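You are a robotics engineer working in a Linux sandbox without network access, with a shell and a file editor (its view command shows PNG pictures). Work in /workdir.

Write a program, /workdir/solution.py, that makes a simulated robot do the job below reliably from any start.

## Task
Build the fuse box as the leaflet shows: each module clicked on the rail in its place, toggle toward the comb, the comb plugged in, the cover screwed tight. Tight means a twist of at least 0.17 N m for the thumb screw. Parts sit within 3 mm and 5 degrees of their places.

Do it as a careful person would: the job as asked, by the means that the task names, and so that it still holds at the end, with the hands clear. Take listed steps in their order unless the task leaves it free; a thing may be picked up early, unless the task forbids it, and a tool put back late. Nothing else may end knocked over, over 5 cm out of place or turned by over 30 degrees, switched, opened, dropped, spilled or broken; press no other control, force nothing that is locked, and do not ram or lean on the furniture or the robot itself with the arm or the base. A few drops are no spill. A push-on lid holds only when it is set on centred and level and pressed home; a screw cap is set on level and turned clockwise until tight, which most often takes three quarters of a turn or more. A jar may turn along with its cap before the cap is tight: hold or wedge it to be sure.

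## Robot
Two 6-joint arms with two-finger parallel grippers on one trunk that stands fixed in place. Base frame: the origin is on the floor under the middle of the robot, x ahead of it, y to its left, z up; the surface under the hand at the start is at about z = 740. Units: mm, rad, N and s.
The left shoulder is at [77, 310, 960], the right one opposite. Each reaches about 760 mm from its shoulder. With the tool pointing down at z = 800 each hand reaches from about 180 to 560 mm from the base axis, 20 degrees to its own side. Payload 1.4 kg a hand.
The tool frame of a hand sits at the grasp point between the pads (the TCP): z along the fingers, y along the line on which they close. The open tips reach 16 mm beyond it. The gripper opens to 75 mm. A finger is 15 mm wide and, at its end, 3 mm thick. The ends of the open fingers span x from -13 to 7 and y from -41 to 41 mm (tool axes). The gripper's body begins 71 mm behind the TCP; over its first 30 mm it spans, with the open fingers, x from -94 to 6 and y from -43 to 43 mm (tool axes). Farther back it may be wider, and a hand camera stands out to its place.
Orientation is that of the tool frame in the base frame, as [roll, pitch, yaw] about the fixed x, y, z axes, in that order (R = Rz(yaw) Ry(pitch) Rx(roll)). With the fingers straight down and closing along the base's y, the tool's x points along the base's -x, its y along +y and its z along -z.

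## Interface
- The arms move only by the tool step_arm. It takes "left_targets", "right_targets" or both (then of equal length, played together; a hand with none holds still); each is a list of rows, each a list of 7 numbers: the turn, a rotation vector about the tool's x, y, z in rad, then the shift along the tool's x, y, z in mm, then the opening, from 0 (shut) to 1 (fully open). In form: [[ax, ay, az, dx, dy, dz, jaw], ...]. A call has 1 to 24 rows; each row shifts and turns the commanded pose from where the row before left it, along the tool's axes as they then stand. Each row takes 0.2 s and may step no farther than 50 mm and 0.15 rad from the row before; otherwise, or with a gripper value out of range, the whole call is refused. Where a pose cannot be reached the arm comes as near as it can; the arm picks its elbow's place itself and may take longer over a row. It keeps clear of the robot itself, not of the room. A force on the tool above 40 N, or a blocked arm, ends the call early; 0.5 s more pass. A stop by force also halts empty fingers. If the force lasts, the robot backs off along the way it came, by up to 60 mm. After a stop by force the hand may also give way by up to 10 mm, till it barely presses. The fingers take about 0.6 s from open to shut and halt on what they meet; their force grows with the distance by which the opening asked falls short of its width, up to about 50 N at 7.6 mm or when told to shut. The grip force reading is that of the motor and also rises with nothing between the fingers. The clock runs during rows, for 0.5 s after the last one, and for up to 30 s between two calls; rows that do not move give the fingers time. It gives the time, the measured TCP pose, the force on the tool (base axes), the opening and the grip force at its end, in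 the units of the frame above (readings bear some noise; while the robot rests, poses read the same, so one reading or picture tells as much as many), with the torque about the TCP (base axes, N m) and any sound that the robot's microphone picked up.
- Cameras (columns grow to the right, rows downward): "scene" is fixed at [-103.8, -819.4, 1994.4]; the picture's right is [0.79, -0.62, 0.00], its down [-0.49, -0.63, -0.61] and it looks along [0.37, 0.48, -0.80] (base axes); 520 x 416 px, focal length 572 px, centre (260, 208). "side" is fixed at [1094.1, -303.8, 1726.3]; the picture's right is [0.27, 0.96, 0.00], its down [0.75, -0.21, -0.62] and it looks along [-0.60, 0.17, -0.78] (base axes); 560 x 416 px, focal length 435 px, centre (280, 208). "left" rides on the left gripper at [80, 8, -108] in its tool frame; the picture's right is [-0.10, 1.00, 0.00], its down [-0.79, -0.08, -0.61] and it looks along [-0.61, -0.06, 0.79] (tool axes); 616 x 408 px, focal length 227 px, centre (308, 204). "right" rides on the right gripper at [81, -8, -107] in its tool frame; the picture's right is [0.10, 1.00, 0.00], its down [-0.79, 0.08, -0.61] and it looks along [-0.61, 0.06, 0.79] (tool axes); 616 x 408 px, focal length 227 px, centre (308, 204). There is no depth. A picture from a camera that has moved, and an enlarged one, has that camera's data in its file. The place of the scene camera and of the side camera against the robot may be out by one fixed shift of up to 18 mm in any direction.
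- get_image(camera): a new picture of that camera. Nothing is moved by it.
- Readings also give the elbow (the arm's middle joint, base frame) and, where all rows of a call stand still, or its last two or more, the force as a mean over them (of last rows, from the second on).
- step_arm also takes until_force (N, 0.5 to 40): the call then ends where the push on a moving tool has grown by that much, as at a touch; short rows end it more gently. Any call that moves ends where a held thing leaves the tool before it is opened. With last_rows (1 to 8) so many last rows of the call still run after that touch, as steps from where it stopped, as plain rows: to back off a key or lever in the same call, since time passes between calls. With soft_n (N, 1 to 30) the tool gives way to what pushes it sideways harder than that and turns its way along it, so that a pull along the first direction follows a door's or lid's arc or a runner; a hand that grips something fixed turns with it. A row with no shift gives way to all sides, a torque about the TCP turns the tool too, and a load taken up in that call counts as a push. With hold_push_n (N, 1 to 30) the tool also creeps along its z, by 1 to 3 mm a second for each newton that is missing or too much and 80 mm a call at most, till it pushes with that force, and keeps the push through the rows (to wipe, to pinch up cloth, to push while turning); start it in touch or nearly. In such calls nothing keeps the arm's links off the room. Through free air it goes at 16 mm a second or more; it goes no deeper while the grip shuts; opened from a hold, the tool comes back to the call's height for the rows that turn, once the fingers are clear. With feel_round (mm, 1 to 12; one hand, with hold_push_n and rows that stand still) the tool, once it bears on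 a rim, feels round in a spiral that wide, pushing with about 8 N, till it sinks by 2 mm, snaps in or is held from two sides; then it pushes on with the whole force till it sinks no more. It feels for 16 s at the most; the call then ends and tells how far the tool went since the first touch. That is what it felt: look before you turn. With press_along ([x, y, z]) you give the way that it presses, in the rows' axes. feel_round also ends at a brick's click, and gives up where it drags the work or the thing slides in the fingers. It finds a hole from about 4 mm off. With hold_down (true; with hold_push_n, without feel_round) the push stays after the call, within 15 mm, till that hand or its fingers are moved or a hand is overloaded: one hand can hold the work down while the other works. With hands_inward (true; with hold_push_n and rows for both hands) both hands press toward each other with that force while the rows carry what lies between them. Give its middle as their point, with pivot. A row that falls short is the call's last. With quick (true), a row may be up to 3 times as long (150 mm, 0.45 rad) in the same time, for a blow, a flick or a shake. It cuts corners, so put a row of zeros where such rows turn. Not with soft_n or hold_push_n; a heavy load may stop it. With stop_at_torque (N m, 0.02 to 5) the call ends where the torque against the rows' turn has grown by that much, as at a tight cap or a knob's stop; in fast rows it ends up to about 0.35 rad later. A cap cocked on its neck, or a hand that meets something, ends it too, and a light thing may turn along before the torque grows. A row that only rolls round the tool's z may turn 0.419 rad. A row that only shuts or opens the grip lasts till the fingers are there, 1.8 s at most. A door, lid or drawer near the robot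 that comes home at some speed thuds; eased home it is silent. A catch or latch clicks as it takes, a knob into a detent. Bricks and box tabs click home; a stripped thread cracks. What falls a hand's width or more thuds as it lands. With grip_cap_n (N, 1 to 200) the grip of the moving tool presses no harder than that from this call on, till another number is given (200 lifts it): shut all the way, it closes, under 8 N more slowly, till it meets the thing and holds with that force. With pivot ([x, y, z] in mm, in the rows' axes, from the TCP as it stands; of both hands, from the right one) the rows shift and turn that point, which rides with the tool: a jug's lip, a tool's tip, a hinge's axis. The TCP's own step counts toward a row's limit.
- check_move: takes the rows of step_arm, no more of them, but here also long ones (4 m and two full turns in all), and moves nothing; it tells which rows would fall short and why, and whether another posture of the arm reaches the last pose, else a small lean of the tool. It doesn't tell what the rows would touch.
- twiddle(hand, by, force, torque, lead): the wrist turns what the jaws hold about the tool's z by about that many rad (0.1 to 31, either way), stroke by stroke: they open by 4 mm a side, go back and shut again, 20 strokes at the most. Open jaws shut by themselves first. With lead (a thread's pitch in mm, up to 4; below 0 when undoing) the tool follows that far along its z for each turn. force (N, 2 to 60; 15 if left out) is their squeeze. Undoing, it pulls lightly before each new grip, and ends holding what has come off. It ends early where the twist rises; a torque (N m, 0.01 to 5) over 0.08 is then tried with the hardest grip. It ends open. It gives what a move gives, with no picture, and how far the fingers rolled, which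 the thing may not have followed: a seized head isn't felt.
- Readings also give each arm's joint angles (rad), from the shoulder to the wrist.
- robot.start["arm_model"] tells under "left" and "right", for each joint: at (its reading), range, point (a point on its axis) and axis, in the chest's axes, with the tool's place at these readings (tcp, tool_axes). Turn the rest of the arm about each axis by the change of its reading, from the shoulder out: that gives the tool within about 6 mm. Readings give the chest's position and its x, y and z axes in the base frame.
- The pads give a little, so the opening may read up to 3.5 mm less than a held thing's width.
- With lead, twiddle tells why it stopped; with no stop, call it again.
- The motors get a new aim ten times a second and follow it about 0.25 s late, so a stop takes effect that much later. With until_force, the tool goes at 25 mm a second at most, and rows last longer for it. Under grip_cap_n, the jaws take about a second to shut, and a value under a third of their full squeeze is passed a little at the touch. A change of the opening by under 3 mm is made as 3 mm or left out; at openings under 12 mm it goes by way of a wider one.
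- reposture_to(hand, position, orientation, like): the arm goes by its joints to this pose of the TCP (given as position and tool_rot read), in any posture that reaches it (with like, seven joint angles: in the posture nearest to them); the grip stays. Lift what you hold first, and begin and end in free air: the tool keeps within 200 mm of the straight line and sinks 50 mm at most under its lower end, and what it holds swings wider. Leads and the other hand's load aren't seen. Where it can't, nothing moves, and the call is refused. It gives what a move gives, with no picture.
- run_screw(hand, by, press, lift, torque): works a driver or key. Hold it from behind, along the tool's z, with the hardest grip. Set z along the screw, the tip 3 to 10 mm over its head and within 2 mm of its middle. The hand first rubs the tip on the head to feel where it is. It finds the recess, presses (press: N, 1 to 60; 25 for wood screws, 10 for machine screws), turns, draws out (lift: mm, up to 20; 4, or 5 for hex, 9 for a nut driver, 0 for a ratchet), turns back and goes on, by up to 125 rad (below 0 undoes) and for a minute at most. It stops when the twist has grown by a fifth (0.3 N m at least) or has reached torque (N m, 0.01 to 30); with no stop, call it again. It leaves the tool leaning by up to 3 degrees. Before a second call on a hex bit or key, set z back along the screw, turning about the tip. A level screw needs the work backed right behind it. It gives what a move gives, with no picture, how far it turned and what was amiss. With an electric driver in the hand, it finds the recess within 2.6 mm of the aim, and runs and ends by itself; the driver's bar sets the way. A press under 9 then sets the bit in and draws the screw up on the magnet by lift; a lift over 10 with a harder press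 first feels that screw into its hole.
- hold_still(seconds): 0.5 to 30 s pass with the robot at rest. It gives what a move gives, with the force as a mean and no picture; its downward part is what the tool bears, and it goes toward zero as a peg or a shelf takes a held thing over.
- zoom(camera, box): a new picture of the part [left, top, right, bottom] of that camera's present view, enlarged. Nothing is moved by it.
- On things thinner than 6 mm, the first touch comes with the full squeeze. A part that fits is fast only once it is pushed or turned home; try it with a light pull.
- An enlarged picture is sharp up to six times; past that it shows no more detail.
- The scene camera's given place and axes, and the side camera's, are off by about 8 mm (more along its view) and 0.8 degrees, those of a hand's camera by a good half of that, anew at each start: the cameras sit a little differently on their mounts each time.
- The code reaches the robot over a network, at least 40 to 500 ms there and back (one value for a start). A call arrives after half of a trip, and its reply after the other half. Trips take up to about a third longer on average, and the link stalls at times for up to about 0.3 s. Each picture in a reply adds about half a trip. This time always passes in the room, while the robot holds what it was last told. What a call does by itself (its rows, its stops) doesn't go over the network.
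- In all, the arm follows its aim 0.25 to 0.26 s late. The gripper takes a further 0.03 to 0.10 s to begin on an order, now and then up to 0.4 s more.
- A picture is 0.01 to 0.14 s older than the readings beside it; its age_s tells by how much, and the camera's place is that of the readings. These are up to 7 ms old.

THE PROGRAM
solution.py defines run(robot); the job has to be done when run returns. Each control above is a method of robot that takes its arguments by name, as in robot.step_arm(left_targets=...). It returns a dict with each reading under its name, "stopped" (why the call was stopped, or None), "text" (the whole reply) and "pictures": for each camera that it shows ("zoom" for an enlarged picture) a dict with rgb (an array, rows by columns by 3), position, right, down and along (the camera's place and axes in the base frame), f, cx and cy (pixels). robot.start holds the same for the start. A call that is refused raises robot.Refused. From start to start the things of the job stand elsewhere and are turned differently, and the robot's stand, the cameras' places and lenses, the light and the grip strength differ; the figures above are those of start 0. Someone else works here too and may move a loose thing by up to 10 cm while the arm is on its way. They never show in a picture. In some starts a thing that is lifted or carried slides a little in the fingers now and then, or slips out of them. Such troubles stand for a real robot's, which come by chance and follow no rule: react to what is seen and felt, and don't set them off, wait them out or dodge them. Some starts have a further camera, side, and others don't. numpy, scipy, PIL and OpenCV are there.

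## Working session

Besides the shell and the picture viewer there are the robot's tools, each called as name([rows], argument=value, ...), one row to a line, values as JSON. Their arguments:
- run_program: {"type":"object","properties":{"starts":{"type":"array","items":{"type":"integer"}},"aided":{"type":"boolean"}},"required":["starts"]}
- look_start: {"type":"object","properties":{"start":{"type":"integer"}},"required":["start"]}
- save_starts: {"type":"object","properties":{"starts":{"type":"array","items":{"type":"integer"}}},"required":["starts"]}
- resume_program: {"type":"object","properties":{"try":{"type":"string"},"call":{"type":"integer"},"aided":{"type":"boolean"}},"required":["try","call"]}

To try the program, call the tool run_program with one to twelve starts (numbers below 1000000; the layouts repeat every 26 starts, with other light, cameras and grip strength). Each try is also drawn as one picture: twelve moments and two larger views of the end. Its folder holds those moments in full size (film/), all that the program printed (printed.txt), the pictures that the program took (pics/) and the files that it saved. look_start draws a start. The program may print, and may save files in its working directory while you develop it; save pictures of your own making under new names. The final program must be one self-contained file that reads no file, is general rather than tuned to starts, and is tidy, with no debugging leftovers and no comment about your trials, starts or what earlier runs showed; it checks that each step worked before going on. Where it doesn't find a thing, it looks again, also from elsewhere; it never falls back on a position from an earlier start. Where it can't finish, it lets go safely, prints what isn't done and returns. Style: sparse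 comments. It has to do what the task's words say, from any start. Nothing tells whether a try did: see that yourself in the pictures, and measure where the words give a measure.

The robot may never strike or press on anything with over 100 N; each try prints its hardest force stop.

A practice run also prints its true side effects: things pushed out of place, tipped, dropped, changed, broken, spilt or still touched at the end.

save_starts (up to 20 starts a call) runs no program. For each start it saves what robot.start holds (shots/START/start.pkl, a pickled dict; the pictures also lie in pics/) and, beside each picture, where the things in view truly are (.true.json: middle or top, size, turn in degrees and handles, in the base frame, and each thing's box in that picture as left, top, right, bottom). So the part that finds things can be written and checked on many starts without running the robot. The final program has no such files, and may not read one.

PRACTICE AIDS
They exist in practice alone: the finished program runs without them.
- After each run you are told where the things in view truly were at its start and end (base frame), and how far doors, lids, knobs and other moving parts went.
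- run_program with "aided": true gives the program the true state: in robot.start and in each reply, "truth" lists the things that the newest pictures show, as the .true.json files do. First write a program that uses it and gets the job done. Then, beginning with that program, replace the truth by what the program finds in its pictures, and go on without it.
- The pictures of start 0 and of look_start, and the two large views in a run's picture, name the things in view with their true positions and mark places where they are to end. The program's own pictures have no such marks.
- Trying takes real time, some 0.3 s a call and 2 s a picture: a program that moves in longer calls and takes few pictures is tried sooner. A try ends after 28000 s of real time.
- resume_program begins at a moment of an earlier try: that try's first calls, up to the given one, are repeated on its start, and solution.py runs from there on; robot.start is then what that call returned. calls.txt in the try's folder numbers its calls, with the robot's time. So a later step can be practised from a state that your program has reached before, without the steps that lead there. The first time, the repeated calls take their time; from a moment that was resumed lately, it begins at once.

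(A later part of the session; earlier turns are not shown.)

```bash
cd /workdir/w/src; wc -l *.py; cat /workdir/w/exp/harness.py; cat /workdir/solution.py
```

```text
   195 a_geom.py
   156 b_shape.py
    94 c_models.py
   339 d_fit.py
   251 e_arm.py
   524 f_scene.py
   378 g_plan.py
   430 h_job.py
   405 i_build.py
  2772 total
import sys,pickle,time,os,json,traceback,builtins,glob,io
os.environ['OMP_NUM_THREADS']='1'
sys.path[:0]=['/workdir/w/src','/workdir/w','/workdir/w/exp']
import importlib
TOP=importlib.import_module(sorted(os.path.basename(f)[:-3] for f in glob.glob('/workdir/w/src/?_*.py'))[-1])
globals().update({k:v for k,v in vars(TOP).items() if not k.startswith('__')})
np.set_printoptions(precision=1,suppress=True,linewidth=190)
SHAPES={k:v for k,v in vars(TOP).items() if isinstance(v,Shape)}
SHAPES.update({'BRK'+k:v for k,v in BREAKERS.items()});SHAPES.update({'BAR'+k:v for k,v in BARS.items()})
class Proxy:
    def __init__(s,r,n=0): s.r,s.n,s.start,s.Refused,s.t,s.truth=r,n,r.start,r.Refused,r.start['t'],r.start.get('truth')
    def __getattr__(s,k):
        f=getattr(s.r,k)
        def call(**a):
            s.n+=1;o=f(**a);s.t=o.get('t',s.t);s.last=o
            if o.get('truth'): s.truth=o['truth']
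            h=[l for l in o['text'].splitlines() if l.startswith('heard')]
            if h: print(*h)
            if k not in('step_arm','zoom','get_image','reposture_to'): print(k,[l for l in o['text'].splitlines() if not l.startswith(('t:','left','right','chest'))])
            return o
        return call
R=[None];T0=time.time()
class P(pickle.Pickler):
    def persistent_id(s,o):
        if isinstance(o,Proxy): return 'robot'
        if isinstance(o,Shape):
            for k,v in SHAPES.items():
                if v is o: return k
            for k,v in FINGERS.items():
                if v is o: return k
            if o.solids[0] is BOX.solids[0]: return ['ALL',[(s.corners.tolist(),s.paint,s.flat,s.plain) for s in o.solids[1:]]]
class U(pickle.Unpickler):
    def find_class(s,m,n): return getattr(TOP,n) if m[1:2]=='_' else super().find_class(m,n)
    def persistent_load(s,k): return Shape((BOX.solids[:1] if k[0]=='ALL' else BOX.solids)+[Solid(c,list(PAINTS)[p],f,l) for c,p,f,l in k[1]]) if isinstance(k,list) else R[0] if k=='robot' else SHAPES[k] if isinstance(k,str) else fingers(2*k[0],2*k[1])
def dump(o,f):
    with open(f,'wb') as h: P(h).dump(o)
def undump(f): return U(open(f,'rb')).load()
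def mark(job,name=''):
    for a in job.arms: a.reply=None
    t,job.planner.tables=job.planner.tables,{}
    dump((job,R[0].n),f'state{R[0].n}.pkl');job.planner.tables=t;print('== STATE',name,'t',R[0].t,'cpu',time.process_time(),'wall',time.time()-T0)
_print=builtins.print
LOGF=[None];BRIEF=[]
def _p(*a,**k):
    if LOGF[0] is None: LOGF[0]=open('log.txt','w')
    a=[round(float(x),2) if isinstance(x,(float,np.floating)) else x for x in a]
    _print(f'[{R[0].n}]' if R[0] else '',*a,**k,flush=True,file=LOGF[0])
    if str(a[0]).startswith(('TROUBLE','STOP')): BRIEF.append(f'[{R[0].n}]'+' '.join(map(str,a)).replace('TROUBLE Trying again:','')[:70])
def draw(view,items,name=''):
    k=1.0 if view.size[0]>900 else 1.5
    im=cv2.resize(view.rgb,None,fx=k,fy=k,interpolation=cv2.INTER_CUBIC)
    for shape,T,others in items:
        o=Outline(view,shape,T,others,most=300)
        if not o.count: continue
        o.measure(view,0,3); s=np.max(o.fits*np.exp(-.5*(o.offsets/1.2)**2),1)
        for p,q in zip((o.uv+.5)*k-.5,s): cv2.circle(im,(int(p[0]*16),int(p[1]*16)),14,(0,255,0) if q>.3 else (255,0,255),-1,cv2.LINE_AA,4)
    cv2.putText(im,name,(5,22),0,.7,(255,255,0),2);return im
LOG={}
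def snap(view,items,name=''):
    n=getattr(view,'n',R[0].n);v=copy.copy(view);v.arm=None;v._levels=[];v._blobs={};v.eye=Guess(view.eye.T);v.rgb=cv2.imencode('.png',view.rgb)[1]
    os.makedirs('v',exist_ok=True);dump((v,items,name),f'v/{n:04d}_{name.replace(" ","_")}.pkl')
def wrap_(cls,name,after):
    f=getattr(cls,name)
    def g(s,*a,**k):
        o=f(s,*a,**k);after(s,o,*a);return o
    setattr(cls,name,g)
def hook():
    builtins.snap=snap
    builtins.print=_p
    fs=Arm.send
    def send(s,aims,*a,**k):
        m0,a0,l0=s.motors.copy(),s.aim.copy(),s.lead.copy();o=fs(s,aims,*a,**k)
        with open('moves.pkl','ab') as h: pickle.dump((R[0].n,s.name,sys._getframe(1).f_code.co_name,s.part and s.part.name,m0,a0,np.array(aims),s.motors,s.aim,l0,s.force,o),h)
        return o
    Arm.send=send
    wrap_(Job,'install',lambda s,o,t:mark(s,t.name))
    fb=Job.recover
    def bo(s):
        mark(s,'trouble');fb(s)
    Job.recover=bo
    wrap_(Job,'survey',lambda s,o:(setattr(s,'surveyed',True),mark(s,'survey')))
    wrap_(Arm,'view',lambda s,o,*a:setattr(o,'n',R[0].n))
    wrap_(Scene,'track',lambda s,o,v,t,*a:snap(v,[(t.shape,t.T,s.solids([t],1.))],'track '+t.name))
    wrap_(Scene,'see_box',lambda s,o,v,*a:snap(v,[(s.assembly,s.box.T if o is None else o,s.loose(2.))],'box'))
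    f=Scene.see_held
    def g(s,v):
        o=f(s,v);snap(v,[(v.arm.part.shape,v.eye.T@inv(v.arm.mount)@v.arm.grasp,[])],'held');return o
    Scene.see_held=g
    wrap_(Scene,'accept',lambda s,o,vs,t,*a:len(vs)<4 and [snap(v,[(t.shape,t.T,s.solids([t],1.))] if t.T is not None else [],'find '+t.name) for v in vs])
def begin(robot,state=None):
    R[0]=Proxy(robot);hook()
    if state is None: return None
    job,R[0].n=undump('/workdir/runs/'+state+'.pkl');job.__class__=Job;job.surveyed=True
    class F: start=pickle.load(open('/workdir/shots/0/start.pkl','rb'))
    fresh=Job(F)
    for a,b in zip([job,job.scene,job.planner]+job.arms+job.scene.things,[fresh,fresh.scene,fresh.planner]+fresh.arms+fresh.scene.things):
        for k,v in vars(b).items():
            if k not in vars(a) or k in('rests','mark','weight'): setattr(a,k,v)
    for a,b in zip(job.scene.things,fresh.scene.things):
        if a.goal is not None: a.goal=min((t.goal for t in fresh.scene.parts if t.name==a.name),key=lambda g:gap(g,a.goal)[0])
    job.scene.seat(job.scene.bars[0],job.scene.bars[0].seated)
    for a in job.arms:
        m=a.kin.forward(a.motors);a.read(robot.start);d=gap(m,a.kin.forward(a.motors));print('resume gap',a.name,d[0],a.width)
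        if d[0]>3: a.resync(a.motors)
    return job
def report(S):
    for t in S.things:
        if t.T is not None: print('  ',t.name,t.middle,'up',t.T[2,:3].round(1),'yaw',heading(t.T[:3,0])/DEG)
        else: print('  ',t.name,'MISSING')
def rel(a,goal):
    E=inv(goal@a.grasp)@a.T@a.grasp;return np.r_[E[:3,3],rotvec(E)/DEG]

def guarded(J,f):
    try: f();mark(J,'end')
    except Exception: e=traceback.format_exc();print(e);mark(J,'crash');BRIEF.append(' '.join(l.strip()[-70:] for l in e.splitlines()[-4:] if '^' not in l))
    _print('seated',sum(t.seated for t in J.scene.parts),*BRIEF[-6:],sep='|')
import sys;sys.path[:0]=['/workdir/w/exp']
from harness import *
def run(robot):
    begin(robot);J=Job(R[0])
    guarded(J,lambda:(J.build(),J.finish()))
```

```bash
cd /workdir/w/src; cat i_build.py
```

```text
from h_job import *

# ---------------------------------------------------------------- the job

class Job(Mover):
    PUSHES = (8, 13, 18, 22, 26, 30)
    TWIST = 0.32
    surveyed, reviews, doubted = False, 0, ()

    def sight(self, arm):
        """Looks at the held part and its place. Returns the tool pose that would put it there."""
        thing = arm.part
        goal = (self.box_under_cover(arm) if thing is self.scene.cover else self.box_under_part(arm)) @ thing.goal
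        if thing.shape is SCREW:
            held = arm.T @ arm.grasp
            goal[:3, :3] = swing(held[:3, 2], goal[:3, 2]) @ held[:3, :3]
        return min((goal @ S @ inv(arm.grasp) for S in thing.spins), key=lambda T: gap(T, arm.T)[1])

    def box_under_part(self, arm):
        scene, thing = self.scene, arm.part
        wide = arm.look()
        B = scene.see_box(wide)
        if B is None:
            raise Trouble("the box was not seen")
        both = np.vstack([apply(T, thing.shape.corners) for T in (B @ thing.goal, arm.T @ arm.grasp)])
        view = arm.look(both, 14, 1.8 if thing.shape is SCREW else 3.0)
        scene.see_held(view)
        seen = Guess(scene.box.T, 2.0, 0.3, apply(thing.goal, thing.shape.middle))
        seen.T = B
        fit([(v, scene.assembly, seen, scene.loose(1.0)) for v in (wide, view)], 2)
        snap(view, [(scene.assembly, seen.T, scene.loose(1.0))], "sight")
        return seen.T

    def box_under_cover(self, arm):
        """The held cover hides the box, but for the modules that show dimly through its window."""
        scene = self.scene
        wide, view = arm.look(), arm.look(apply(arm.T @ arm.grasp, WINDOW), 14, 3.0)
        scene.see_held(wide)
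        held = Guess(arm.T @ arm.grasp, 1.0, 0.4, WINDOW.mean(axis=0))
        fit([(v, COVER, held, []) for v in (wide, view)], 2)
        arm.grasp = inv(arm.T) @ held.T
        light = view.sample(view.project(apply(held.T, np.linspace(WINDOW[0], WINDOW[-1], 60)[5:-5, None]))).max(axis=-1)
        view.balance(view.gains * np.clip(140 / np.percentile(light, 80), 1, 3.5))
        others, found = scene.loose(1.0), []
        for mm in (3, 9):
            seen = Guess(scene.box.T, 4, (0.5, 0.5, 0.8), (0, RAIL_Y, SEAT + NOSE))
            for reach in (mm, 2):
                fit([(view, scene.assembly, seen, others)], reach)
            found.append((agreement(view, scene.assembly, seen.T, others), seen.T))
        (score, count), B = max(found, key=lambda f: f[0])
        print("under cover", score, count, np.percentile(light, 80), held.offset() * [1, 1, 1, 57, 57, 57], seen.offset() * [1, 1, 1, 57, 57, 57])
        snap(view, [(scene.assembly, B, others), (COVER, held.T, [])], "sight")
        if score < 0.3 or count < 40:
            raise Trouble("the box was not seen under the cover")
        return B

    @staticmethod
    def miss(arm, goal):
        """Where the held part is against its place: shift and turn in base axes."""
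        return pose_error(arm.T @ arm.grasp, goal @ arm.grasp)

    def align(self, arm, goal, height, aside=(0, 0, 0), tolerance=0.6, arc=0.0):
        """Brings the held part to a height over its place, by sight. Returns the tool pose that puts it there."""
        lift = arm.arc(arc) @ shift(z=height) @ shift(*self.scene.box.T[:3, :3] @ aside)
        deg = min(0.6, 50 / arm.part.shape.radius) if arm.part.shape is not SCREW else 1.5
        for _ in range(4):
            arm.settle(lift @ goal, tolerance, 1.0, deg, arm.grasp[:3, 3], tries=4)
            self.check_hold(arm)
            goal = self.sight(arm)
            miss = self.miss(arm, arm.nearest(lift @ goal, arm.grasp[:3, 3]))
            print("aligned", height, miss * [1, 1, 1, 57, 57, 57])
            if np.abs(miss[:2]).max() < 1.6 * tolerance and miss[2] > -3 and np.abs(miss[3:]).max() < 1.7 * deg * DEG:
                break
        if np.abs(miss[:3]).max() > 4.5:
            raise Trouble(f"the {arm.part.name} could not be lined up with its place")
        return goal

    def approach(self, step, height, aside=(0, 0, 0)):
        arm = step.arm
        self.park(self.other(arm))
        self.travel(arm, shift(z=height + 30) @ step.end @ inv(arm.grasp), exact=True)
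        if not self.see_grip(arm):
            raise Trouble(f"the {arm.part.name} is held the wrong way round")
        goal = self.sight(arm)
        above = shift(z=height + 1) @ shift(*self.scene.box.T[:3, :3] @ aside) @ goal
        if np.linalg.norm((above - arm.T)[:2, 3]) > 30:
            raise Trouble("the box has been moved")
        if gap(shift(z=29) @ above, arm.T)[0] > 7:
            self.slide(arm, shift(z=29) @ above, 8)
        self.creep(arm, above, 8)
        return goal

    def feed(self, arm, goal, rim, bottom=-3.0):
        """Lowers the held part in short steps until it is borne. Returns its height over its place."""
        wanted = self.miss(arm, goal)[2]
        while wanted > bottom:
            wanted -= 2.5
            arm.follow(arm.line(shift(z=wanted) @ goal, 3), free=wanted > rim)
            self.check_hold(arm)
            print("  feed", wanted, self.miss(arm, goal) * [1, 1, 1, 57, 57, 57], arm.force)
            if self.miss(arm, goal)[2] > wanted + 5:
                break
        return self.miss(arm, goal)[2]

    def press(self, arm, goal, forces):
        """Pushes down ever harder until something clicks. Returns whether it did."""
        base, arm.heard = arm.aim, ""
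        for force in forces:
            stop = arm.push(-force * Z, base)
            print("  press", force, self.miss(arm, goal) * [1, 1, 1, 57, 57, 57], arm.force)
            if stop or arm.heard:
                break
        if not stop:
            arm.send([base])
        return bool(arm.heard)

    def enter(self, arm, goal, rim, depth, ways=(Y, -Y, X, -X), click=False):
        """Gets the held part past the rim of its place, down to a depth or until it clicks. Where it stays on the rim, tries beside."""
        for k, aside in enumerate([0 * Y, 0 * Y] + [mm * way for mm in (0.8, 1.5) for way in ways]):
            goal = self.align(arm, goal, rim, aside, 0.5, 3.0)
            arm.dip(5.5)
            print("  dip", aside, self.miss(arm, goal) * [1, 1, 1, 57, 57, 57], arm.force)
            if self.feed(arm, goal, rim) > min(depth, rim - 2.5):
                if self.press(arm, goal, (3, 6)) and click:
                    return goal
                goal = self.sight(arm)
                print("  stuck", self.miss(arm, goal) * [1, 1, 1, 57, 57, 57])
            height = self.miss(arm, goal)[2]
            if click and height < (rim + 1 if k else depth) and self.press(arm, goal, self.PUSHES):
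                return goal
            if not click and height < depth:
                return goal
            self.slide(arm, shift(z=rim + 5) @ goal, 3)
            if click and self.miss(arm, goal)[2] < rim:
                self.feed(arm, goal, rim)
                if self.press(arm, goal, self.PUSHES):
                    return goal
        raise Trouble(f"the {arm.part.name} would not go into its place")

    def locate(self, arm, thing, B, guesses):
        """Fits a part near its place in the box. Returns how well it shows, and its shift and turn from that place."""
        others = self.scene.loose(1.0, [thing]) + [(self.scene.assembly, B, 0.0)]
        view = arm.look(apply(B @ thing.goal, thing.shape.corners), 25, 1.6 if thing.shape is SCREW else 3)
        found = []
        for T in guesses:
            guess = Guess(T, (0.8, 0.8, 3) if thing.shape is SCREW else 3, 2, thing.shape.middle)
            fit([(view, thing.shape, guess, others)], 4)
            found.append((agreement(view, thing.shape, guess.T, others)[0], guess.T))
        score, thing.T = max(found, key=lambda f: f[0])
        middle = shift(*thing.shape.middle)
        off = min((pose_error(thing.T @ middle, B @ thing.goal @ S @ middle) for S in thing.spins), key=lambda e: np.linalg.norm(e[3:]))
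        print("inspect", thing.name, score, off * [1, 1, 1, 57, 57, 57])
        snap(view, [(thing.shape, thing.T, others)], "inspect")
        return score, off[:3], np.linalg.norm(off[3:5 if thing.shape is SCREW else 6])

    def see_box(self, arm):
        B = self.scene.see_box(arm.look(apply(self.scene.box.T, BOX.corners), 30))
        if B is None:
            raise Trouble("the box was not seen")
        return B

    def inspect(self, arm, thing, mm=2.6):
        """Checks by sight that a part sits in its place, and counts it as fitted if so."""
        self.scene.seat(thing, False)
        B = self.see_box(arm)
        score, off, angle = self.locate(arm, thing, B, (B @ thing.goal, thing.T))
        if score < 0.25 and not thing.fast:
            thing.lose(thing.T)
        if score < 0.25 or np.linalg.norm(off) > mm or angle > 4 * DEG:
            raise Trouble(f"the {thing.name} does not sit in its place")
        self.scene.seat(thing)

    def review(self, thing):
        """Checks a part once more, from a new point of view each time."""
        self.reviews += 1
        thing.T = self.scene.box.T @ thing.goal
        arm = self.free_arm(thing.middle)
        self.park(self.other(arm))
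        self.travel(arm, self.vantage(arm, thing.middle, (0, 50, -50)[self.reviews % 3], 190 + 1.2 * thing.shape.radius), 40)
        self.inspect(arm, thing, 3.0)

    def fit_bar(self, step):
        arm, thing, rim = step.arm, step.arm.part, SOCKET_TOP - FLOOR
        goal = self.enter(arm, self.approach(step, rim + 4), rim, 4)
        self.press(arm, goal, (5, 10))
        self.release(arm, 8)
        self.inspect(arm, thing)

    def fit_module(self, step):
        """Comes down a little clear of the neighbour, closes up to it and clicks the module on the rail."""
        arm, thing, rim = step.arm, step.arm.part, RAIL_TOP - SEAT
        if thing is self.scene.module:
            goal = self.approach(step, 26, 2.5 * X)
        else:
            goal = self.align(arm, self.approach(step, 85, 3 * X), 83, 3 * X, 1.0)
            self.creep(arm, shift(z=26) @ shift(*2.5 * self.scene.box.T[:3, 0]) @ goal, 6)
        goal = self.align(arm, goal, 25)
        self.creep(arm, shift(z=rim + 5) @ goal, 3)
        self.enter(arm, goal, rim, rim - 0.6, (Y, -Y), click=True)
        thing.fast = True
        self.release(arm, 8)
        self.inspect(arm, thing)

    def fit_comb(self, step):
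        arm, thing = step.arm, step.arm.part
        goal = self.enter(arm, self.approach(step, PIN_HOLE + 6), PIN_HOLE + 0.5, 3.5)
        self.press(arm, goal, (5, 10))
        self.release(arm, 8)
        self.inspect(arm, thing)

    def fit_cover(self, step):
        arm, thing, rim = step.arm, step.arm.part, WALL_TOP - step.arm.part.goal[2, 3]
        goal = self.align(arm, self.approach(step, 56), 56, tolerance=2.6)
        self.creep(arm, shift(z=19) @ goal, 6)
        goal = self.align(arm, goal, 18, tolerance=1.0)
        self.enter(arm, goal, rim, 3)
        self.release(arm, 8, 70)
        self.travel(arm, self.vantage(arm, self.scene.box.middle, 0, 380, 10))
        self.inspect(arm, thing, 3.0)

    def fit_screw(self, step):
        arm, thing = step.arm, step.arm.part
        goal = self.enter(arm, self.approach(step, SHAFT + 6), SHAFT, SHAFT - 5)
        self.press(arm, goal, (4,))
        thing.fast = True
        self.release(arm, 14)
        self.tighten(thing)

    @staticmethod
    def stroke(arm, point):
        """Tool poses over a point that roll the hand clockwise through most of its range."""
        T = pointing(point, heading(point - arm.kin.points[0]) / DEG, 0, 0)
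        middle = arm.kin.inverse(T)[0][5] - arm.offset[5]
        return np.array([T @ turn(Z * (middle + angle)) for angle in np.linspace(-1.82, 1.82, 29)])

    def twist(self, arm, tools):
        """Rolls the gripped knob through tool poses. Returns the clockwise twist that the motors then give."""
        if arm.follow([arm.kin.reach(T, arm.offset) for T in tools], free=False) or not 21 < arm.width < 27:
            arm.grip(42)
            raise Trouble("the fingers lost the thumb screw")
        return float(arm.reply[arm.name + "_moment"][2])

    def regrip(self, arm, tools, force):
        """Lets go of the knob, rolls back through tool poses and takes hold again."""
        arm.grip(42)
        if arm.follow([arm.kin.reach(shift(z=2) @ T, arm.offset) for T in tools]):
            raise Trouble("the arm was stopped")
        arm.settle(tools[-1], 1.2, 1.5, 1.5, tries=3)
        arm.grip(0, grip_cap_n=force)

    def tighten(self, thing):
        """Runs a screw down with a grip so light that it slips once the screw is home, then tightens it.
        The twist is counted beyond what the motors give while the screw still runs freely."""
        scene, grip = self.scene, (0, 0, SHAFT + 22.5)
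        place = apply(scene.box.T @ thing.goal, grip)
        arm = max(self.arms, key=lambda a: a.kin.inverse(self.stroke(a, place), a.offset)[1].min())
        self.park(self.other(arm))
        self.travel(arm, shift(z=28) @ self.stroke(arm, place)[14], 42, True)
        B = self.see_box(arm)
        score, off, _ = self.locate(arm, thing, B, [shift(z=z) @ B @ thing.goal for z in (0, 3, 6)])
        if score < 0.25 or np.linalg.norm(off[:2]) > 4.5 or off[2] > 11:
            thing.fast = False
            thing.lose(thing.T)
            raise Trouble("the thumb screw does not stand in its hole")
        tools = self.stroke(arm, apply(B @ thing.goal, grip) + off * [0.5, 0.5, 0])
        self.creep(arm, shift(z=2) @ tools[14], 6)
        idle = [self.twist_in_air(arm, tools)]
        for k in range(20):
            self.regrip(arm, tools[::-1], 9)
            felt = [self.twist(arm, tools[1:21]), self.twist(arm, tools[21:])]
            print("stroke", k, np.array(felt) * 100, np.median(idle) * 100, pose_error(arm.T, tools[-1])[:3])
            if np.mean(felt) < np.median(idle) + 0.07 and k < 13:
                idle += felt
                continue
            self.regrip(arm, tools[:15:-1], 24)
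            for step in range(17, 29):
                twist = self.twist(arm, [blend(tools[step - 1], tools[step], 0.5), tools[step]]) - np.median(idle)
                print("  firm", twist * 100, pose_error(arm.T, tools[step])[:3])
                if twist > self.TWIST:
                    arm.relax()
                    arm.grip(42)
                    self.slide(arm, shift(z=40) @ arm.T, 6)
                    return self.inspect(arm, thing, 4.0)
        arm.grip(42)
        raise Trouble("the thumb screw would not get tight")

    def twist_in_air(self, arm, tools):
        """What the joints' friction alone makes the twist read."""
        arm.follow([arm.kin.reach(shift(z=2) @ T, arm.offset) for T in tools[15:]])
        return float(arm.reply[arm.name + "_moment"][2])

    def back_off(self, arm):
        """Draws a hand out from among things: a held part straight up, empty fingers back first."""
        arm.resync(arm.motors)
        arm.relax()
        if arm.part and arm.pinch is None:
            self.put_down(arm)
        if not arm.part and 1.5 < arm.width and arm.jaw < arm.width - 3:
            arm.grip(min(75, arm.width + 10))
        for k in range(8):
            if self.planner.room(arm, arm.q, self.planner.obstacles(arm)) > 16:
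                break
            try:
                self.creep(arm, shift(z=16) @ arm.T if arm.part or k > 1 else arm.T @ shift(z=-16))
            except Trouble:
                if arm.part:
                    self.release(arm, 8)

    def find_box(self):
        """Makes sure of where the box stands."""
        scene = self.scene
        arm = self.free_arm(scene.box.middle)
        self.park(self.other(arm))
        self.travel(arm, self.vantage(arm, scene.box.middle, 0, 380))
        if scene.see_box(arm.look(), 25) is None:
            views, last = self.scans(self.SCANS, [arm]), scene.box.T
            scene.box.T = None
            scene.detect_box(views)
            if scene.box.T is None:
                scene.box.T = last
                raise Trouble("the box was not found")
            scene.calibration.forget_box()
            scene.calibrate(views)

    def install(self, thing):
        scene = self.scene
        if not any(arm.part for arm in self.arms):
            self.station_box()
        if thing.fast:
            return self.tighten(thing) if thing in scene.screws else self.review(thing)
        if thing is scene.screws[0] and all(t.T is not None for t in scene.screws) and not self.holder(thing):
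            if thing.middle[1] < scene.screws[1].middle[1]:
                self.swap(thing)
        step = self.bring(thing)
        if thing in scene.bars:
            self.fit_bar(step)
        elif thing in scene.screws:
            self.fit_screw(step)
        elif thing is scene.comb:
            self.fit_comb(step)
        elif thing is scene.cover:
            self.fit_cover(step)
        else:
            self.fit_module(step)

    def recover(self):
        """After a mishap: gets the hands clear, and looks whether the box and what lies loose in it have moved."""
        scene = self.scene
        for arm in sorted(self.arms, key=lambda a: a.part is None):
            self.back_off(arm)
        if scene.box.T is not None:
            self.find_box()
            self.doubted = [t for t in scene.bars + [scene.comb] if t.seated and not scene.cover.seated]

    def next_step(self):
        """Does the next step of the leaflet. Returns False once none is left."""
        scene = self.scene
        if not self.surveyed:
            self.survey()
            self.surveyed = True
        thing = next((t for t in scene.parts if not t.seated), None)
        for arm in self.arms:
            if arm.part not in (None, thing):
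                self.put_down(arm)
        if thing is scene.cover and self.doubted and not self.holder(thing):
            self.review(self.doubted.pop())
        elif thing:
            self.install(thing)
        return thing is not None

    def build(self):
        """Fits the parts in the leaflet's order, and tries again after a mishap."""
        mishaps, shaken = collections.Counter(), False
        while max(mishaps.values(), default=0) < 8:
            stage = sum(t.seated for t in self.scene.parts)
            self.planner.mishaps = mishaps[stage]
            try:
                if shaken:
                    shaken = False
                    self.recover()
                if not self.next_step():
                    return
            except Trouble as why:
                print(f"TROUBLE Trying again: {why}.")
                mishaps[stage] += 1
                shaken = True

    def finish(self):
        """Puts down what is still held, takes the hands clear and tells what is not done."""
        for action, arm in itertools.product((self.put_down, self.back_off, self.park), self.arms):
            try:
                if arm.part or action != self.put_down:
                    action(arm)
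            except Trouble as why:
                print(f"TROUBLE While finishing: {why}.")
        left = [t.name for t in self.scene.parts if not t.seated]
        print("Not done: " + ", ".join(left) + "." if left else "The fuse box is built.")


def run(robot):
    job = Job(robot)
    try:
        job.build()
    finally:
        job.finish()
```

```bash
cd /workdir/w/src; cat h_job.py
```

```text
from g_plan import *

# ---------------------------------------------------------------- moving parts about

class Handler:
    """Finds parts, and picks them up, sets them down and passes them from hand to hand."""

    GRIP = 48.0
    SCANS = ((-25, 270, 1000, 0, 45), (-5, 310, 1090, 20, 45), (30, 410, 1030, 15, 45), (-5, 380, 1040, 15, -45))
    MORE_SCANS = ((35, 300, 1030, 0, -30), (-45, 330, 1040, 10, -40), (-30, 450, 1020, 25, 0), (10, 470, 1020, 25, 0), (0, 220, 1030, 0, 0))

    def __init__(self, robot):
        self.scene = Scene(robot)
        self.planner = Planner(self.scene)
        self.arms = self.scene.arms

    def other(self, arm):
        return self.arms[arm is self.arms[0]]

    def holder(self, thing):
        return next((arm for arm in self.arms if arm.part is thing), None)

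    def check_hold(self, arm):
        """A part that slips may be gone, or may still hang on by a thinner piece."""
        if arm.part and arm.width < max(arm.held_width - 2.5, 0.4 * arm.held_width):
            thing = arm.part
            thing.lose(arm.T @ arm.grasp)
            arm.grasp, arm.pinch, arm.held_width = shift(*-17 * arm.T[2, :3]) @ arm.grasp, None, arm.width
            if arm.width < 1.5:
                arm.part = None
            raise Trouble(f"the {thing.name} slipped in the fingers")

    def travel(self, arm, T, jaw=None, exact=False):
        arm.jaw = arm.jaw if jaw is None else jaw
        path = self.planner.route(arm, arm.kin.reach(T, arm.offset))
        if path is None:
            raise Trouble("found no free way")
        stop = arm.follow(path)
        self.check_hold(arm)
        if stop:
            raise Trouble("the arm was stopped on its way")
        if exact:
            arm.resync(arm.aim)

    def slide(self, arm, T, mm=12.0):
        stop = arm.slide(T, mm)
        self.check_hold(arm)
        if stop:
            raise Trouble("the arm was stopped")

    def creep(self, arm, T, mm=5.0):
        """A straight move close to things, in legs too short for the hand to press hard on one."""
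        start = arm.T
        legs = math.ceil(gap(start, T)[0] / 17 + 1e-6)
        for k in range(1, legs + 1):
            leg = blend(start, T, k / legs)
            self.slide(arm, leg, mm)
            way = unit(T[:3, 3] - start[:3, 3])
            behind = arm.nearest(leg)[:3, 3] - arm.T[:3, 3]
            if behind @ way > 9:
                print("blocked", behind, arm.force)
                arm.slide(shift(*-12 * way) @ arm.T, mm)
                raise Trouble("something was in the way")

    def park(self, arm):
        T = pointing((240, arm.sign * 480, 1020), arm.sign * 45, 5, 0)
        if gap(arm.T, T)[0] > 40:
            self.travel(arm, T)

    @staticmethod
    def vantage(arm, point, roll, distance, tilt=0):
        """A tool pose from which the hand camera looks at a point."""
        for tilt in range(tilt, 60, 2):
            T = pointing((0, 0, 0), heading(point - arm.kin.points[0]) / DEG, tilt, roll * arm.sign)
            T[:3, 3] = point - T[:3, :3] @ (unit((-0.35, 0, 1)) * distance + arm.mount[:3, 3])
            if arm.kin.inverse(T, arm.offset)[1] > 0.1:
                return T
        return pointing(arm.kin.points[0] + 260 * unit((point - arm.kin.points[0]) * [1, 1, 0]) + 110 * Z,
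                        heading(point - arm.kin.points[0]) / DEG, 0, roll * arm.sign)

    def scans(self, places, arms=None):
        views = []
        for arm in arms or self.arms:
            self.park(self.other(arm))
            for facing, r, z, tilt, roll in places:
                p = arm.kin.points[0] * [1, 1, 0] + rot(Z * facing * arm.sign * DEG) @ (r, 0, z)
                self.travel(arm, pointing(p, facing * arm.sign, tilt, roll * arm.sign), 10)
                views.append(arm.scan())
        return views

    def survey(self):
        scene = self.scene
        for arm in self.arms:
            arm.resync(arm.motors)
            arm.find_mount()
        views, close = self.scans(self.SCANS), []
        scene.detect_box(views)
        if scene.box.T is None:
            views += self.scans(self.MORE_SCANS)
            scene.detect_box(views)
        if scene.box.T is None:
            raise Trouble("the box was not found")
        for arm in self.arms[::-1]:
            self.park(self.other(arm))
            for roll, distance, tilt in ((-60, 280, 15), (0, 460, 20), (55, 280, 22)):
                self.travel(arm, self.vantage(arm, scene.box.middle, roll, distance, tilt))
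                close.append(arm.look(apply(scene.box.T, BOX.corners), 45))
        scene.calibrate(close + views)
        scene.balance(close + views)
        scene.detect_all(views)
        if any(thing.T is None for thing in scene.parts):
            views += self.scans(self.MORE_SCANS)
            scene.calibrate(views)
            scene.detect_all(views)

    def free_arm(self, point):
        arm = self.arms[int(point[1] < 0)]
        return self.other(arm) if arm.part else arm

    def missing(self):
        return [t for t in self.scene.parts if self.scene.place_of(t) is None]

    def find(self, thing):
        """Looks for a part around where it last was, and then everywhere. Also checks on its neighbours."""
        scene, views = self.scene, []
        if thing.T is not None:
            thing.lose(thing.T)
        if thing.last is not None:
            near = np.append(thing.last[:2], scene.ground(thing.last[None]) + 15)
            arm = self.free_arm(near)
            self.park(self.other(arm))
            for roll, distance in ((0, 340), (65, 330), (-65, 330)):
                self.travel(arm, self.vantage(arm, near, roll, distance), 10)
                views.append(arm.scan())
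                scene.recheck(views[-1], near)
                thing.T = None
                if scene.detect(views, thing) > 0.38 and not self.missing():
                    return
            for lost in [thing] + [t for t in self.missing() if t is not thing and t.last is not None]:
                if lost is thing or scene.detect(views, lost) < 0.38:
                    scene.rummage(views, lost)
        for places in (self.SCANS, self.MORE_SCANS):
            if thing.T is None:
                views += self.scans(places)
                if scene.detect(views, thing) < 0.3 and thing.last is not None:
                    scene.rummage(views, thing)
        if thing.T is None:
            raise Trouble(f"the {thing.name} was not found")

    def view_of(self, arm, thing, border=12.0):
        return arm.look(apply(self.scene.place_of(thing), thing.shape.corners), border, 1.6 if thing.shape is SCREW else 4)

    def has_room(self, arm, thing, G, width):
        grounded = copy.copy(thing)
        self.scene.put_on_ground(grounded)
        obstacles = self.planner.obstacles(arm, [thing], alone=True)
        return np.isfinite(self.planner.fits(arm, grounded.T @ G, width, obstacles, arm.jaw - width, tight=0.2))

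    def pick(self, thing, step):
        """Picks a part up. Returns False, with the part untouched, where it does not lie as the step assumed."""
        scene, arm, table = self.scene, step.arm, self.planner.grasps(thing)
        planned, G, width = thing.T, inv(thing.T) @ step.tool, table.width[step.pinch]
        self.park(self.other(arm))
        self.travel(arm, step.tool @ shift(z=-75), self.planner.opening(step.tool, width, 16, (thing.shape, thing.T)), True)
        for border, mm, back in ((35, 25, 30), (12, 5, 26)):
            view = self.view_of(arm, thing, border)
            if border > 12:
                scene.track_around(view, thing)
            if scene.track(view, thing, mm) < 0.3:
                self.slide(arm, shift(z=40) @ arm.T @ shift(z=-20))
                self.find(thing)
                return False
            thing.T = min((thing.T @ S for S in thing.spins), key=lambda T: gap(T, planned)[1])
            if thing.shape is SCREW:
                thing.T[:3, :3] = swing(planned[:3, 2], thing.T[:3, 2]) @ planned[:3, :3]
            far, angle = gap(thing.T @ G, step.tool)
            if far > 14 or angle > 12 * DEG or not self.has_room(arm, thing, G, width):
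                return False
            if border > 12:
                self.slide(arm, thing.T @ G @ shift(z=-back))
        goal = arm.nearest(thing.T @ G)
        fine = min(1.2, (arm.jaw - width) / 7)
        arm.settle(goal @ shift(z=-26), fine, 3, 1.5)
        self.creep(arm, goal @ shift(z=-10), 6)
        arm.settle(goal @ shift(z=-10), fine, 2, 1.5, tries=2)
        self.creep(arm, goal, 4)
        arm.settle(goal, 1.2, 1.2, 1.5, tries=2)
        print("at grasp", pose_error(goal, arm.T) * [1, 1, 1, 57, 57, 57])
        self.close(arm, thing, step.pinch, thing.T)
        self.slide(arm, shift(z=15) @ arm.T, 5)
        self.slide(arm, shift(z=45) @ arm.T)
        self.see_grip(arm)
        return True

    def close(self, arm, thing, pinch, T):
        """Shuts the fingers on a part at a pose, and takes the part to have lined up with them."""
        table, jaw = self.planner.grasps(thing), arm.jaw
        if arm.grip(0, grip_cap_n=self.GRIP):
            arm.grip(0)
        print("closed", thing.name, arm.width, "of", table.width[pinch])
        if not max(0.8, table.width[pinch] - 4.5) < arm.width < table.width[pinch] + 7:
            arm.grip(jaw)
            self.slide(arm, arm.T @ shift(z=-45))
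            raise Trouble(f"the fingers missed the {thing.name}")
        M, point = inv(arm.T) @ T, table.point[pinch]
        M = turn(rotvec(swing(M[:3, :3] @ table.G[pinch, :3, 1], Y)), apply(M, point)) @ M
        arm.part, arm.pinch, arm.held_width, arm.grasp = thing, pinch, arm.width, shift(y=-apply(M, point)[1]) @ M

    def see_grip(self, arm):
        """Looks at the held part. Returns False if it proves to be the other way round."""
        thing, view = arm.part, self.view_of(arm, arm.part, 15)
        self.scene.see_held(view)
        if not thing.is_reversed(view, arm.T @ arm.grasp):
            return True
        arm.grasp = arm.grasp @ thing.twin
        table = self.planner.grasps(thing)
        off = np.array([gap(G, inv(arm.grasp)) for G in table.G]) @ (1, 60)
        arm.pinch = int(np.argmin(off + 10 * np.abs(table.width - table.width[arm.pinch])))
        self.scene.see_held(view)
        return False

    def lower(self, arm, goal, beyond, point=(0, 0, 0)):
        """Goes down to a tool pose and on until something bears the hand. Returns how far above the pose that is."""
        arm.settle(shift(z=7) @ goal, 0.8, 2, 1, point, tries=3)
        for depth in np.arange(0, beyond + 1, 3.5):
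            arm.follow(arm.line(shift(z=-depth) @ goal, 2.5, start=shift(z=min(7, 3.5 - depth) if depth else 7) @ goal), free=False)
            height = apply(arm.T, point)[2] - apply(goal, point)[2]
            if height > 3.5 - depth:
                break
        return height

    def release(self, arm, wider=14.0, back=45.0):
        thing = arm.part
        arm.relax()
        thing.T, arm.part = arm.T @ arm.grasp, None
        arm.grip(min(75, arm.held_width + 0.5 + wider))
        arm.send([arm.aim], still=1)
        self.slide(arm, arm.T @ shift(z=-18), 5)
        if back > 18:
            self.slide(arm, arm.T @ shift(z=18 - back))

    def put_down(self, arm):
        """Gets rid of a part that is held in a way that leads nowhere."""
        thing, tool = arm.part, self.planner.landing(arm)
        if tool is None:
            raise Trouble(f"found no place to put the {thing.name} down")
        print("put down", thing.name, tool[:3, 3], tilt_of(tool))
        if np.linalg.norm((tool - arm.T)[:2, 3]) > 8 or gap(tool, arm.T)[1] > 10 * DEG:
            self.park(self.other(arm))
            self.travel(arm, shift(z=35) @ tool)
        if arm.T[2, 3] > tool[2, 3] + 14:
            self.slide(arm, shift(z=14) @ tool, 8)
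        self.lower(arm, shift(z=5) @ tool, 18)
        self.release(arm)
        thing.lose(thing.T)

    def set_down(self, step):
        arm, thing = step.arm, step.arm.part
        self.park(self.other(arm))
        self.travel(arm, shift(z=35) @ step.end @ inv(arm.grasp), exact=True)
        if not self.see_grip(arm):
            return False
        goal = step.end @ inv(arm.grasp)
        self.creep(arm, shift(z=9) @ goal, 8)
        print("set down", thing.name, round(self.lower(arm, goal, 18), 1), pose_error(goal, arm.T) * [1, 1, 1, 57, 57, 57])
        self.release(arm)
        if self.scene.track(self.view_of(arm, thing, 30), thing, 10) < 0.3:
            self.find(thing)
        return True

    def hand_over(self, step, after):
        scene, giver, taker, thing = self.scene, step.arm, after.arm, step.arm.part
        table = self.planner.grasps(thing)
        self.park(taker)
        self.travel(giver, step.end @ inv(giver.grasp))
        if not self.see_grip(giver):
            return
        T, G = giver.T @ giver.grasp, table.G[after.pinch]
        self.travel(taker, T @ G @ shift(z=-65), min(75, table.width[after.pinch] + 14), True)
        for mm, back in ((14, 28), (4, 24)):
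            shown = [np.vstack([apply(part, thing.shape.corners), apply(hand, fingers(taker.width).corners[:32])])
                     for part, hand in ((T, taker.T), (giver.T @ giver.grasp, giver.T @ giver.grasp @ inv(T) @ taker.T))]
            score, T = scene.see_offered(taker.look(shown[0], mm + 10), giver.look(shown[1], mm + 10), T, mm)
            if score < 0.25:
                self.slide(taker, taker.T @ shift(z=-40))
                raise Trouble(f"the {thing.name} was not seen in the other hand")
            self.slide(taker, T @ G @ shift(z=-back), 8)
        taker.settle(T @ G @ shift(z=-24), 1, 1, 1.2)
        self.creep(taker, T @ G, 4)
        taker.settle(T @ G, 0.8, 0.8, 1.2, tries=3)
        self.close(taker, thing, after.pinch, T)
        self.release(giver, 8)
        self.check_hold(taker)
        self.see_grip(taker)
        self.park(giver)

    def unblock(self, thing):
        """Moves away a part that leaves no room to take hold of another."""
        near = [(clearance([(t.shape, t.T)], [(thing.shape, thing.T)], 130), k, t) for k, t in enumerate(self.scene.parts)
                if t is not thing and t.T is not None and not (t.seated or t.fast)]
        near = [t for room, _, t in sorted(near) if room < 130]
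        zone = [(Shape([block(110, 110, (-60, 200), "any")]), pose(thing.middle), 0)]
        for blockers in [[t] for t in near[:4]] + [near[:k] for k in range(2, len(near) + 1)]:
            if self.planner.chain(thing, None, (), blockers):
                for blocker in blockers:
                    if self.planner.chain(blocker, zone):
                        return self.bring(blocker, zone)
        raise Trouble(f"found no way to handle the {thing.name}")

    def swap(self, thing):
        """Exchanges a part for a loose one of the same kind, if there is one."""
        for twin in self.scene.parts:
            if twin is not thing and twin.shape is thing.shape and twin.T is not None and not (twin.seated or twin.fast):
                thing.T, twin.T, thing.shunned, twin.shunned = twin.T, thing.T, twin.shunned, thing.shunned
                return True
        return False

    def look_closely(self, thing):
        arm = self.free_arm(thing.middle)
        self.park(self.other(arm))
        self.travel(arm, self.vantage(arm, thing.middle, 0, 200 + thing.shape.radius), 30)
        view = self.view_of(arm, thing, 60)
        self.scene.track_around(view, thing)
        if self.scene.track(view, thing, 20) < 0.3:
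            self.find(thing)

    def bring(self, thing, keep_clear=None):
        """Gets a part into a grip in which it can be fitted, or sets it down out of the way. Returns the last step."""
        remedies = [self.look_closely] + [self.swap] * (keep_clear is None)
        for _ in range(14):
            if thing.T is None and not self.holder(thing):
                self.find(thing)
            steps = self.planner.chain(thing, keep_clear, thing.shunned)
            print("chain", thing.name, steps and [f"{s.arm.name} {self.planner.grasps(thing).width[s.pinch]} {s.kind}" for s in steps])
            if steps is None and self.holder(thing):
                self.put_down(self.holder(thing))
                continue
            if steps is None:
                (remedies.pop(0) if remedies else self.unblock)(thing)
                continue
            step = steps[0]
            if not self.holder(thing):
                thing.shunned.append((step.arm, step.pinch))
                self.pick(thing, step)
                thing.shunned.pop()
            elif step.kind == "air":
                self.hand_over(step, steps[1])
            elif step.kind == "fit":
                return step
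            elif self.set_down(step) and len(steps) == 1:
                return step
        raise Trouble(f"could not get a good grip on the {thing.name}")


# ---------------------------------------------------------------- bringing the box within reach

class Mover(Handler):
    WALL = np.array([0, -83.5, 35.0])
    station = None

    def corridor(self, station):
        return [(BOX, blend(self.scene.box.T, station, t), 0) for t in np.linspace(0.15, 1, 8)]

    def blockers(self, station):
        return [t for t in self.scene.things[1:] if t.T is not None and not t.seated
                and clearance([(t.shape, t.T)], self.corridor(station)) < (8 if t in self.scene.boards else 12)]

    def choose_station(self):
        """The place for the box within reach of both hands that needs the least cleared away."""
        def cost(station):
            blockers = self.blockers(station)
            return (sum(100 if t in self.scene.boards else 3 if t in self.scene.screws else 2 for t in blockers)
                    + abs(station[1, 3] - 20) / 25 + abs(station[0, 3] - 335) / 15)
        return min((pose((x, y, TABLE), rot(-Z * math.pi / 2)) for x in (335, 350, 365) for y in range(-40, 71, 10)), key=cost)

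    def hold_on_box(self, station):
        """An arm and a grasp on the box's near wall, and the way that it can draw the box."""
        planner, box = self.planner, self.scene.box
        obstacles = planner.obstacles(self.arms[0], [box], alone=True)
        for share in (1.0, 0.75, 0.5, 0.3):
            way, options = [blend(box.T, station, t) for t in np.linspace(0, share, 5)], []
            for arm, tilt, lean, flip in itertools.product(self.arms, range(-45, 46, 5), (0, 5, 10, 15, 20), (1, -1)):
                G = turn(Y * tilt * DEG, self.WALL) @ turn(X * lean * DEG, self.WALL) @ tool_pose(self.WALL + 9 * Z, -Z, Y * flip)
                options.append((planner.strain(arm, np.array(way) @ G, TABLE + 17).max() + abs(tilt) / 30 + lean / 6, arm, G))
            for cost, arm, G in sorted(options, key=lambda o: o[0]):
                if cost < np.inf and all(planner.fits(arm, T @ G, 3, obstacles, 24) < np.inf for T in way[::-1]):
                    return arm, G, way
        raise Trouble("found no way to take hold of the box")

    def drag_box(self, station):
        scene, box = self.scene, self.scene.box
        arm, G, way = self.hold_on_box(station)
        self.park(self.other(arm))
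        self.travel(arm, box.T @ G @ shift(z=-70), 27)
        seen = scene.see_box(arm.look(), 12)
        if seen is None or gap(seen, way[0])[0] > 20:
            return
        self.slide(arm, seen @ G @ shift(z=-25))
        arm.settle(seen @ G @ shift(z=-25), 2, 3, 2)
        self.creep(arm, seen @ G, 6)
        arm.grip(0, grip_cap_n=35)
        print("box wall", arm.width)
        for T in way[1:]:
            if arm.follow(arm.line(T @ G, 15), free=False):
                break
        box.T = levelled(arm.T @ inv(G))
        scene.calibration.forget_box()
        arm.relax()
        arm.grip(27)
        self.slide(arm, arm.T @ shift(z=-40))
        self.slide(arm, shift(z=70) @ arm.T, 20)
        scene.see_box(arm.look(), 25)

    def station_box(self):
        """Draws the box to where the hands can work on it from straight above."""
        scene = self.scene
        if self.station is not None and gap(scene.box.T, self.station)[0] < 40 and gap(scene.box.T, self.station)[1] < 12 * DEG:
            return
        station = self.station = self.choose_station()
        for _ in range(12):
            far, angle = gap(scene.box.T, station)
            print("box at", scene.box.T[:2, 3], heading(scene.box.T[:3, 0]) / DEG, "station", station[:2, 3])
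            if far < 20 and angle < 6 * DEG:
                return
            blockers = [t for t in self.blockers(station) if t in scene.parts]
            if blockers:
                self.bring(blockers[0], self.corridor(station))
            else:
                self.drag_box(station)
        raise Trouble("the box could not be drawn near")
```

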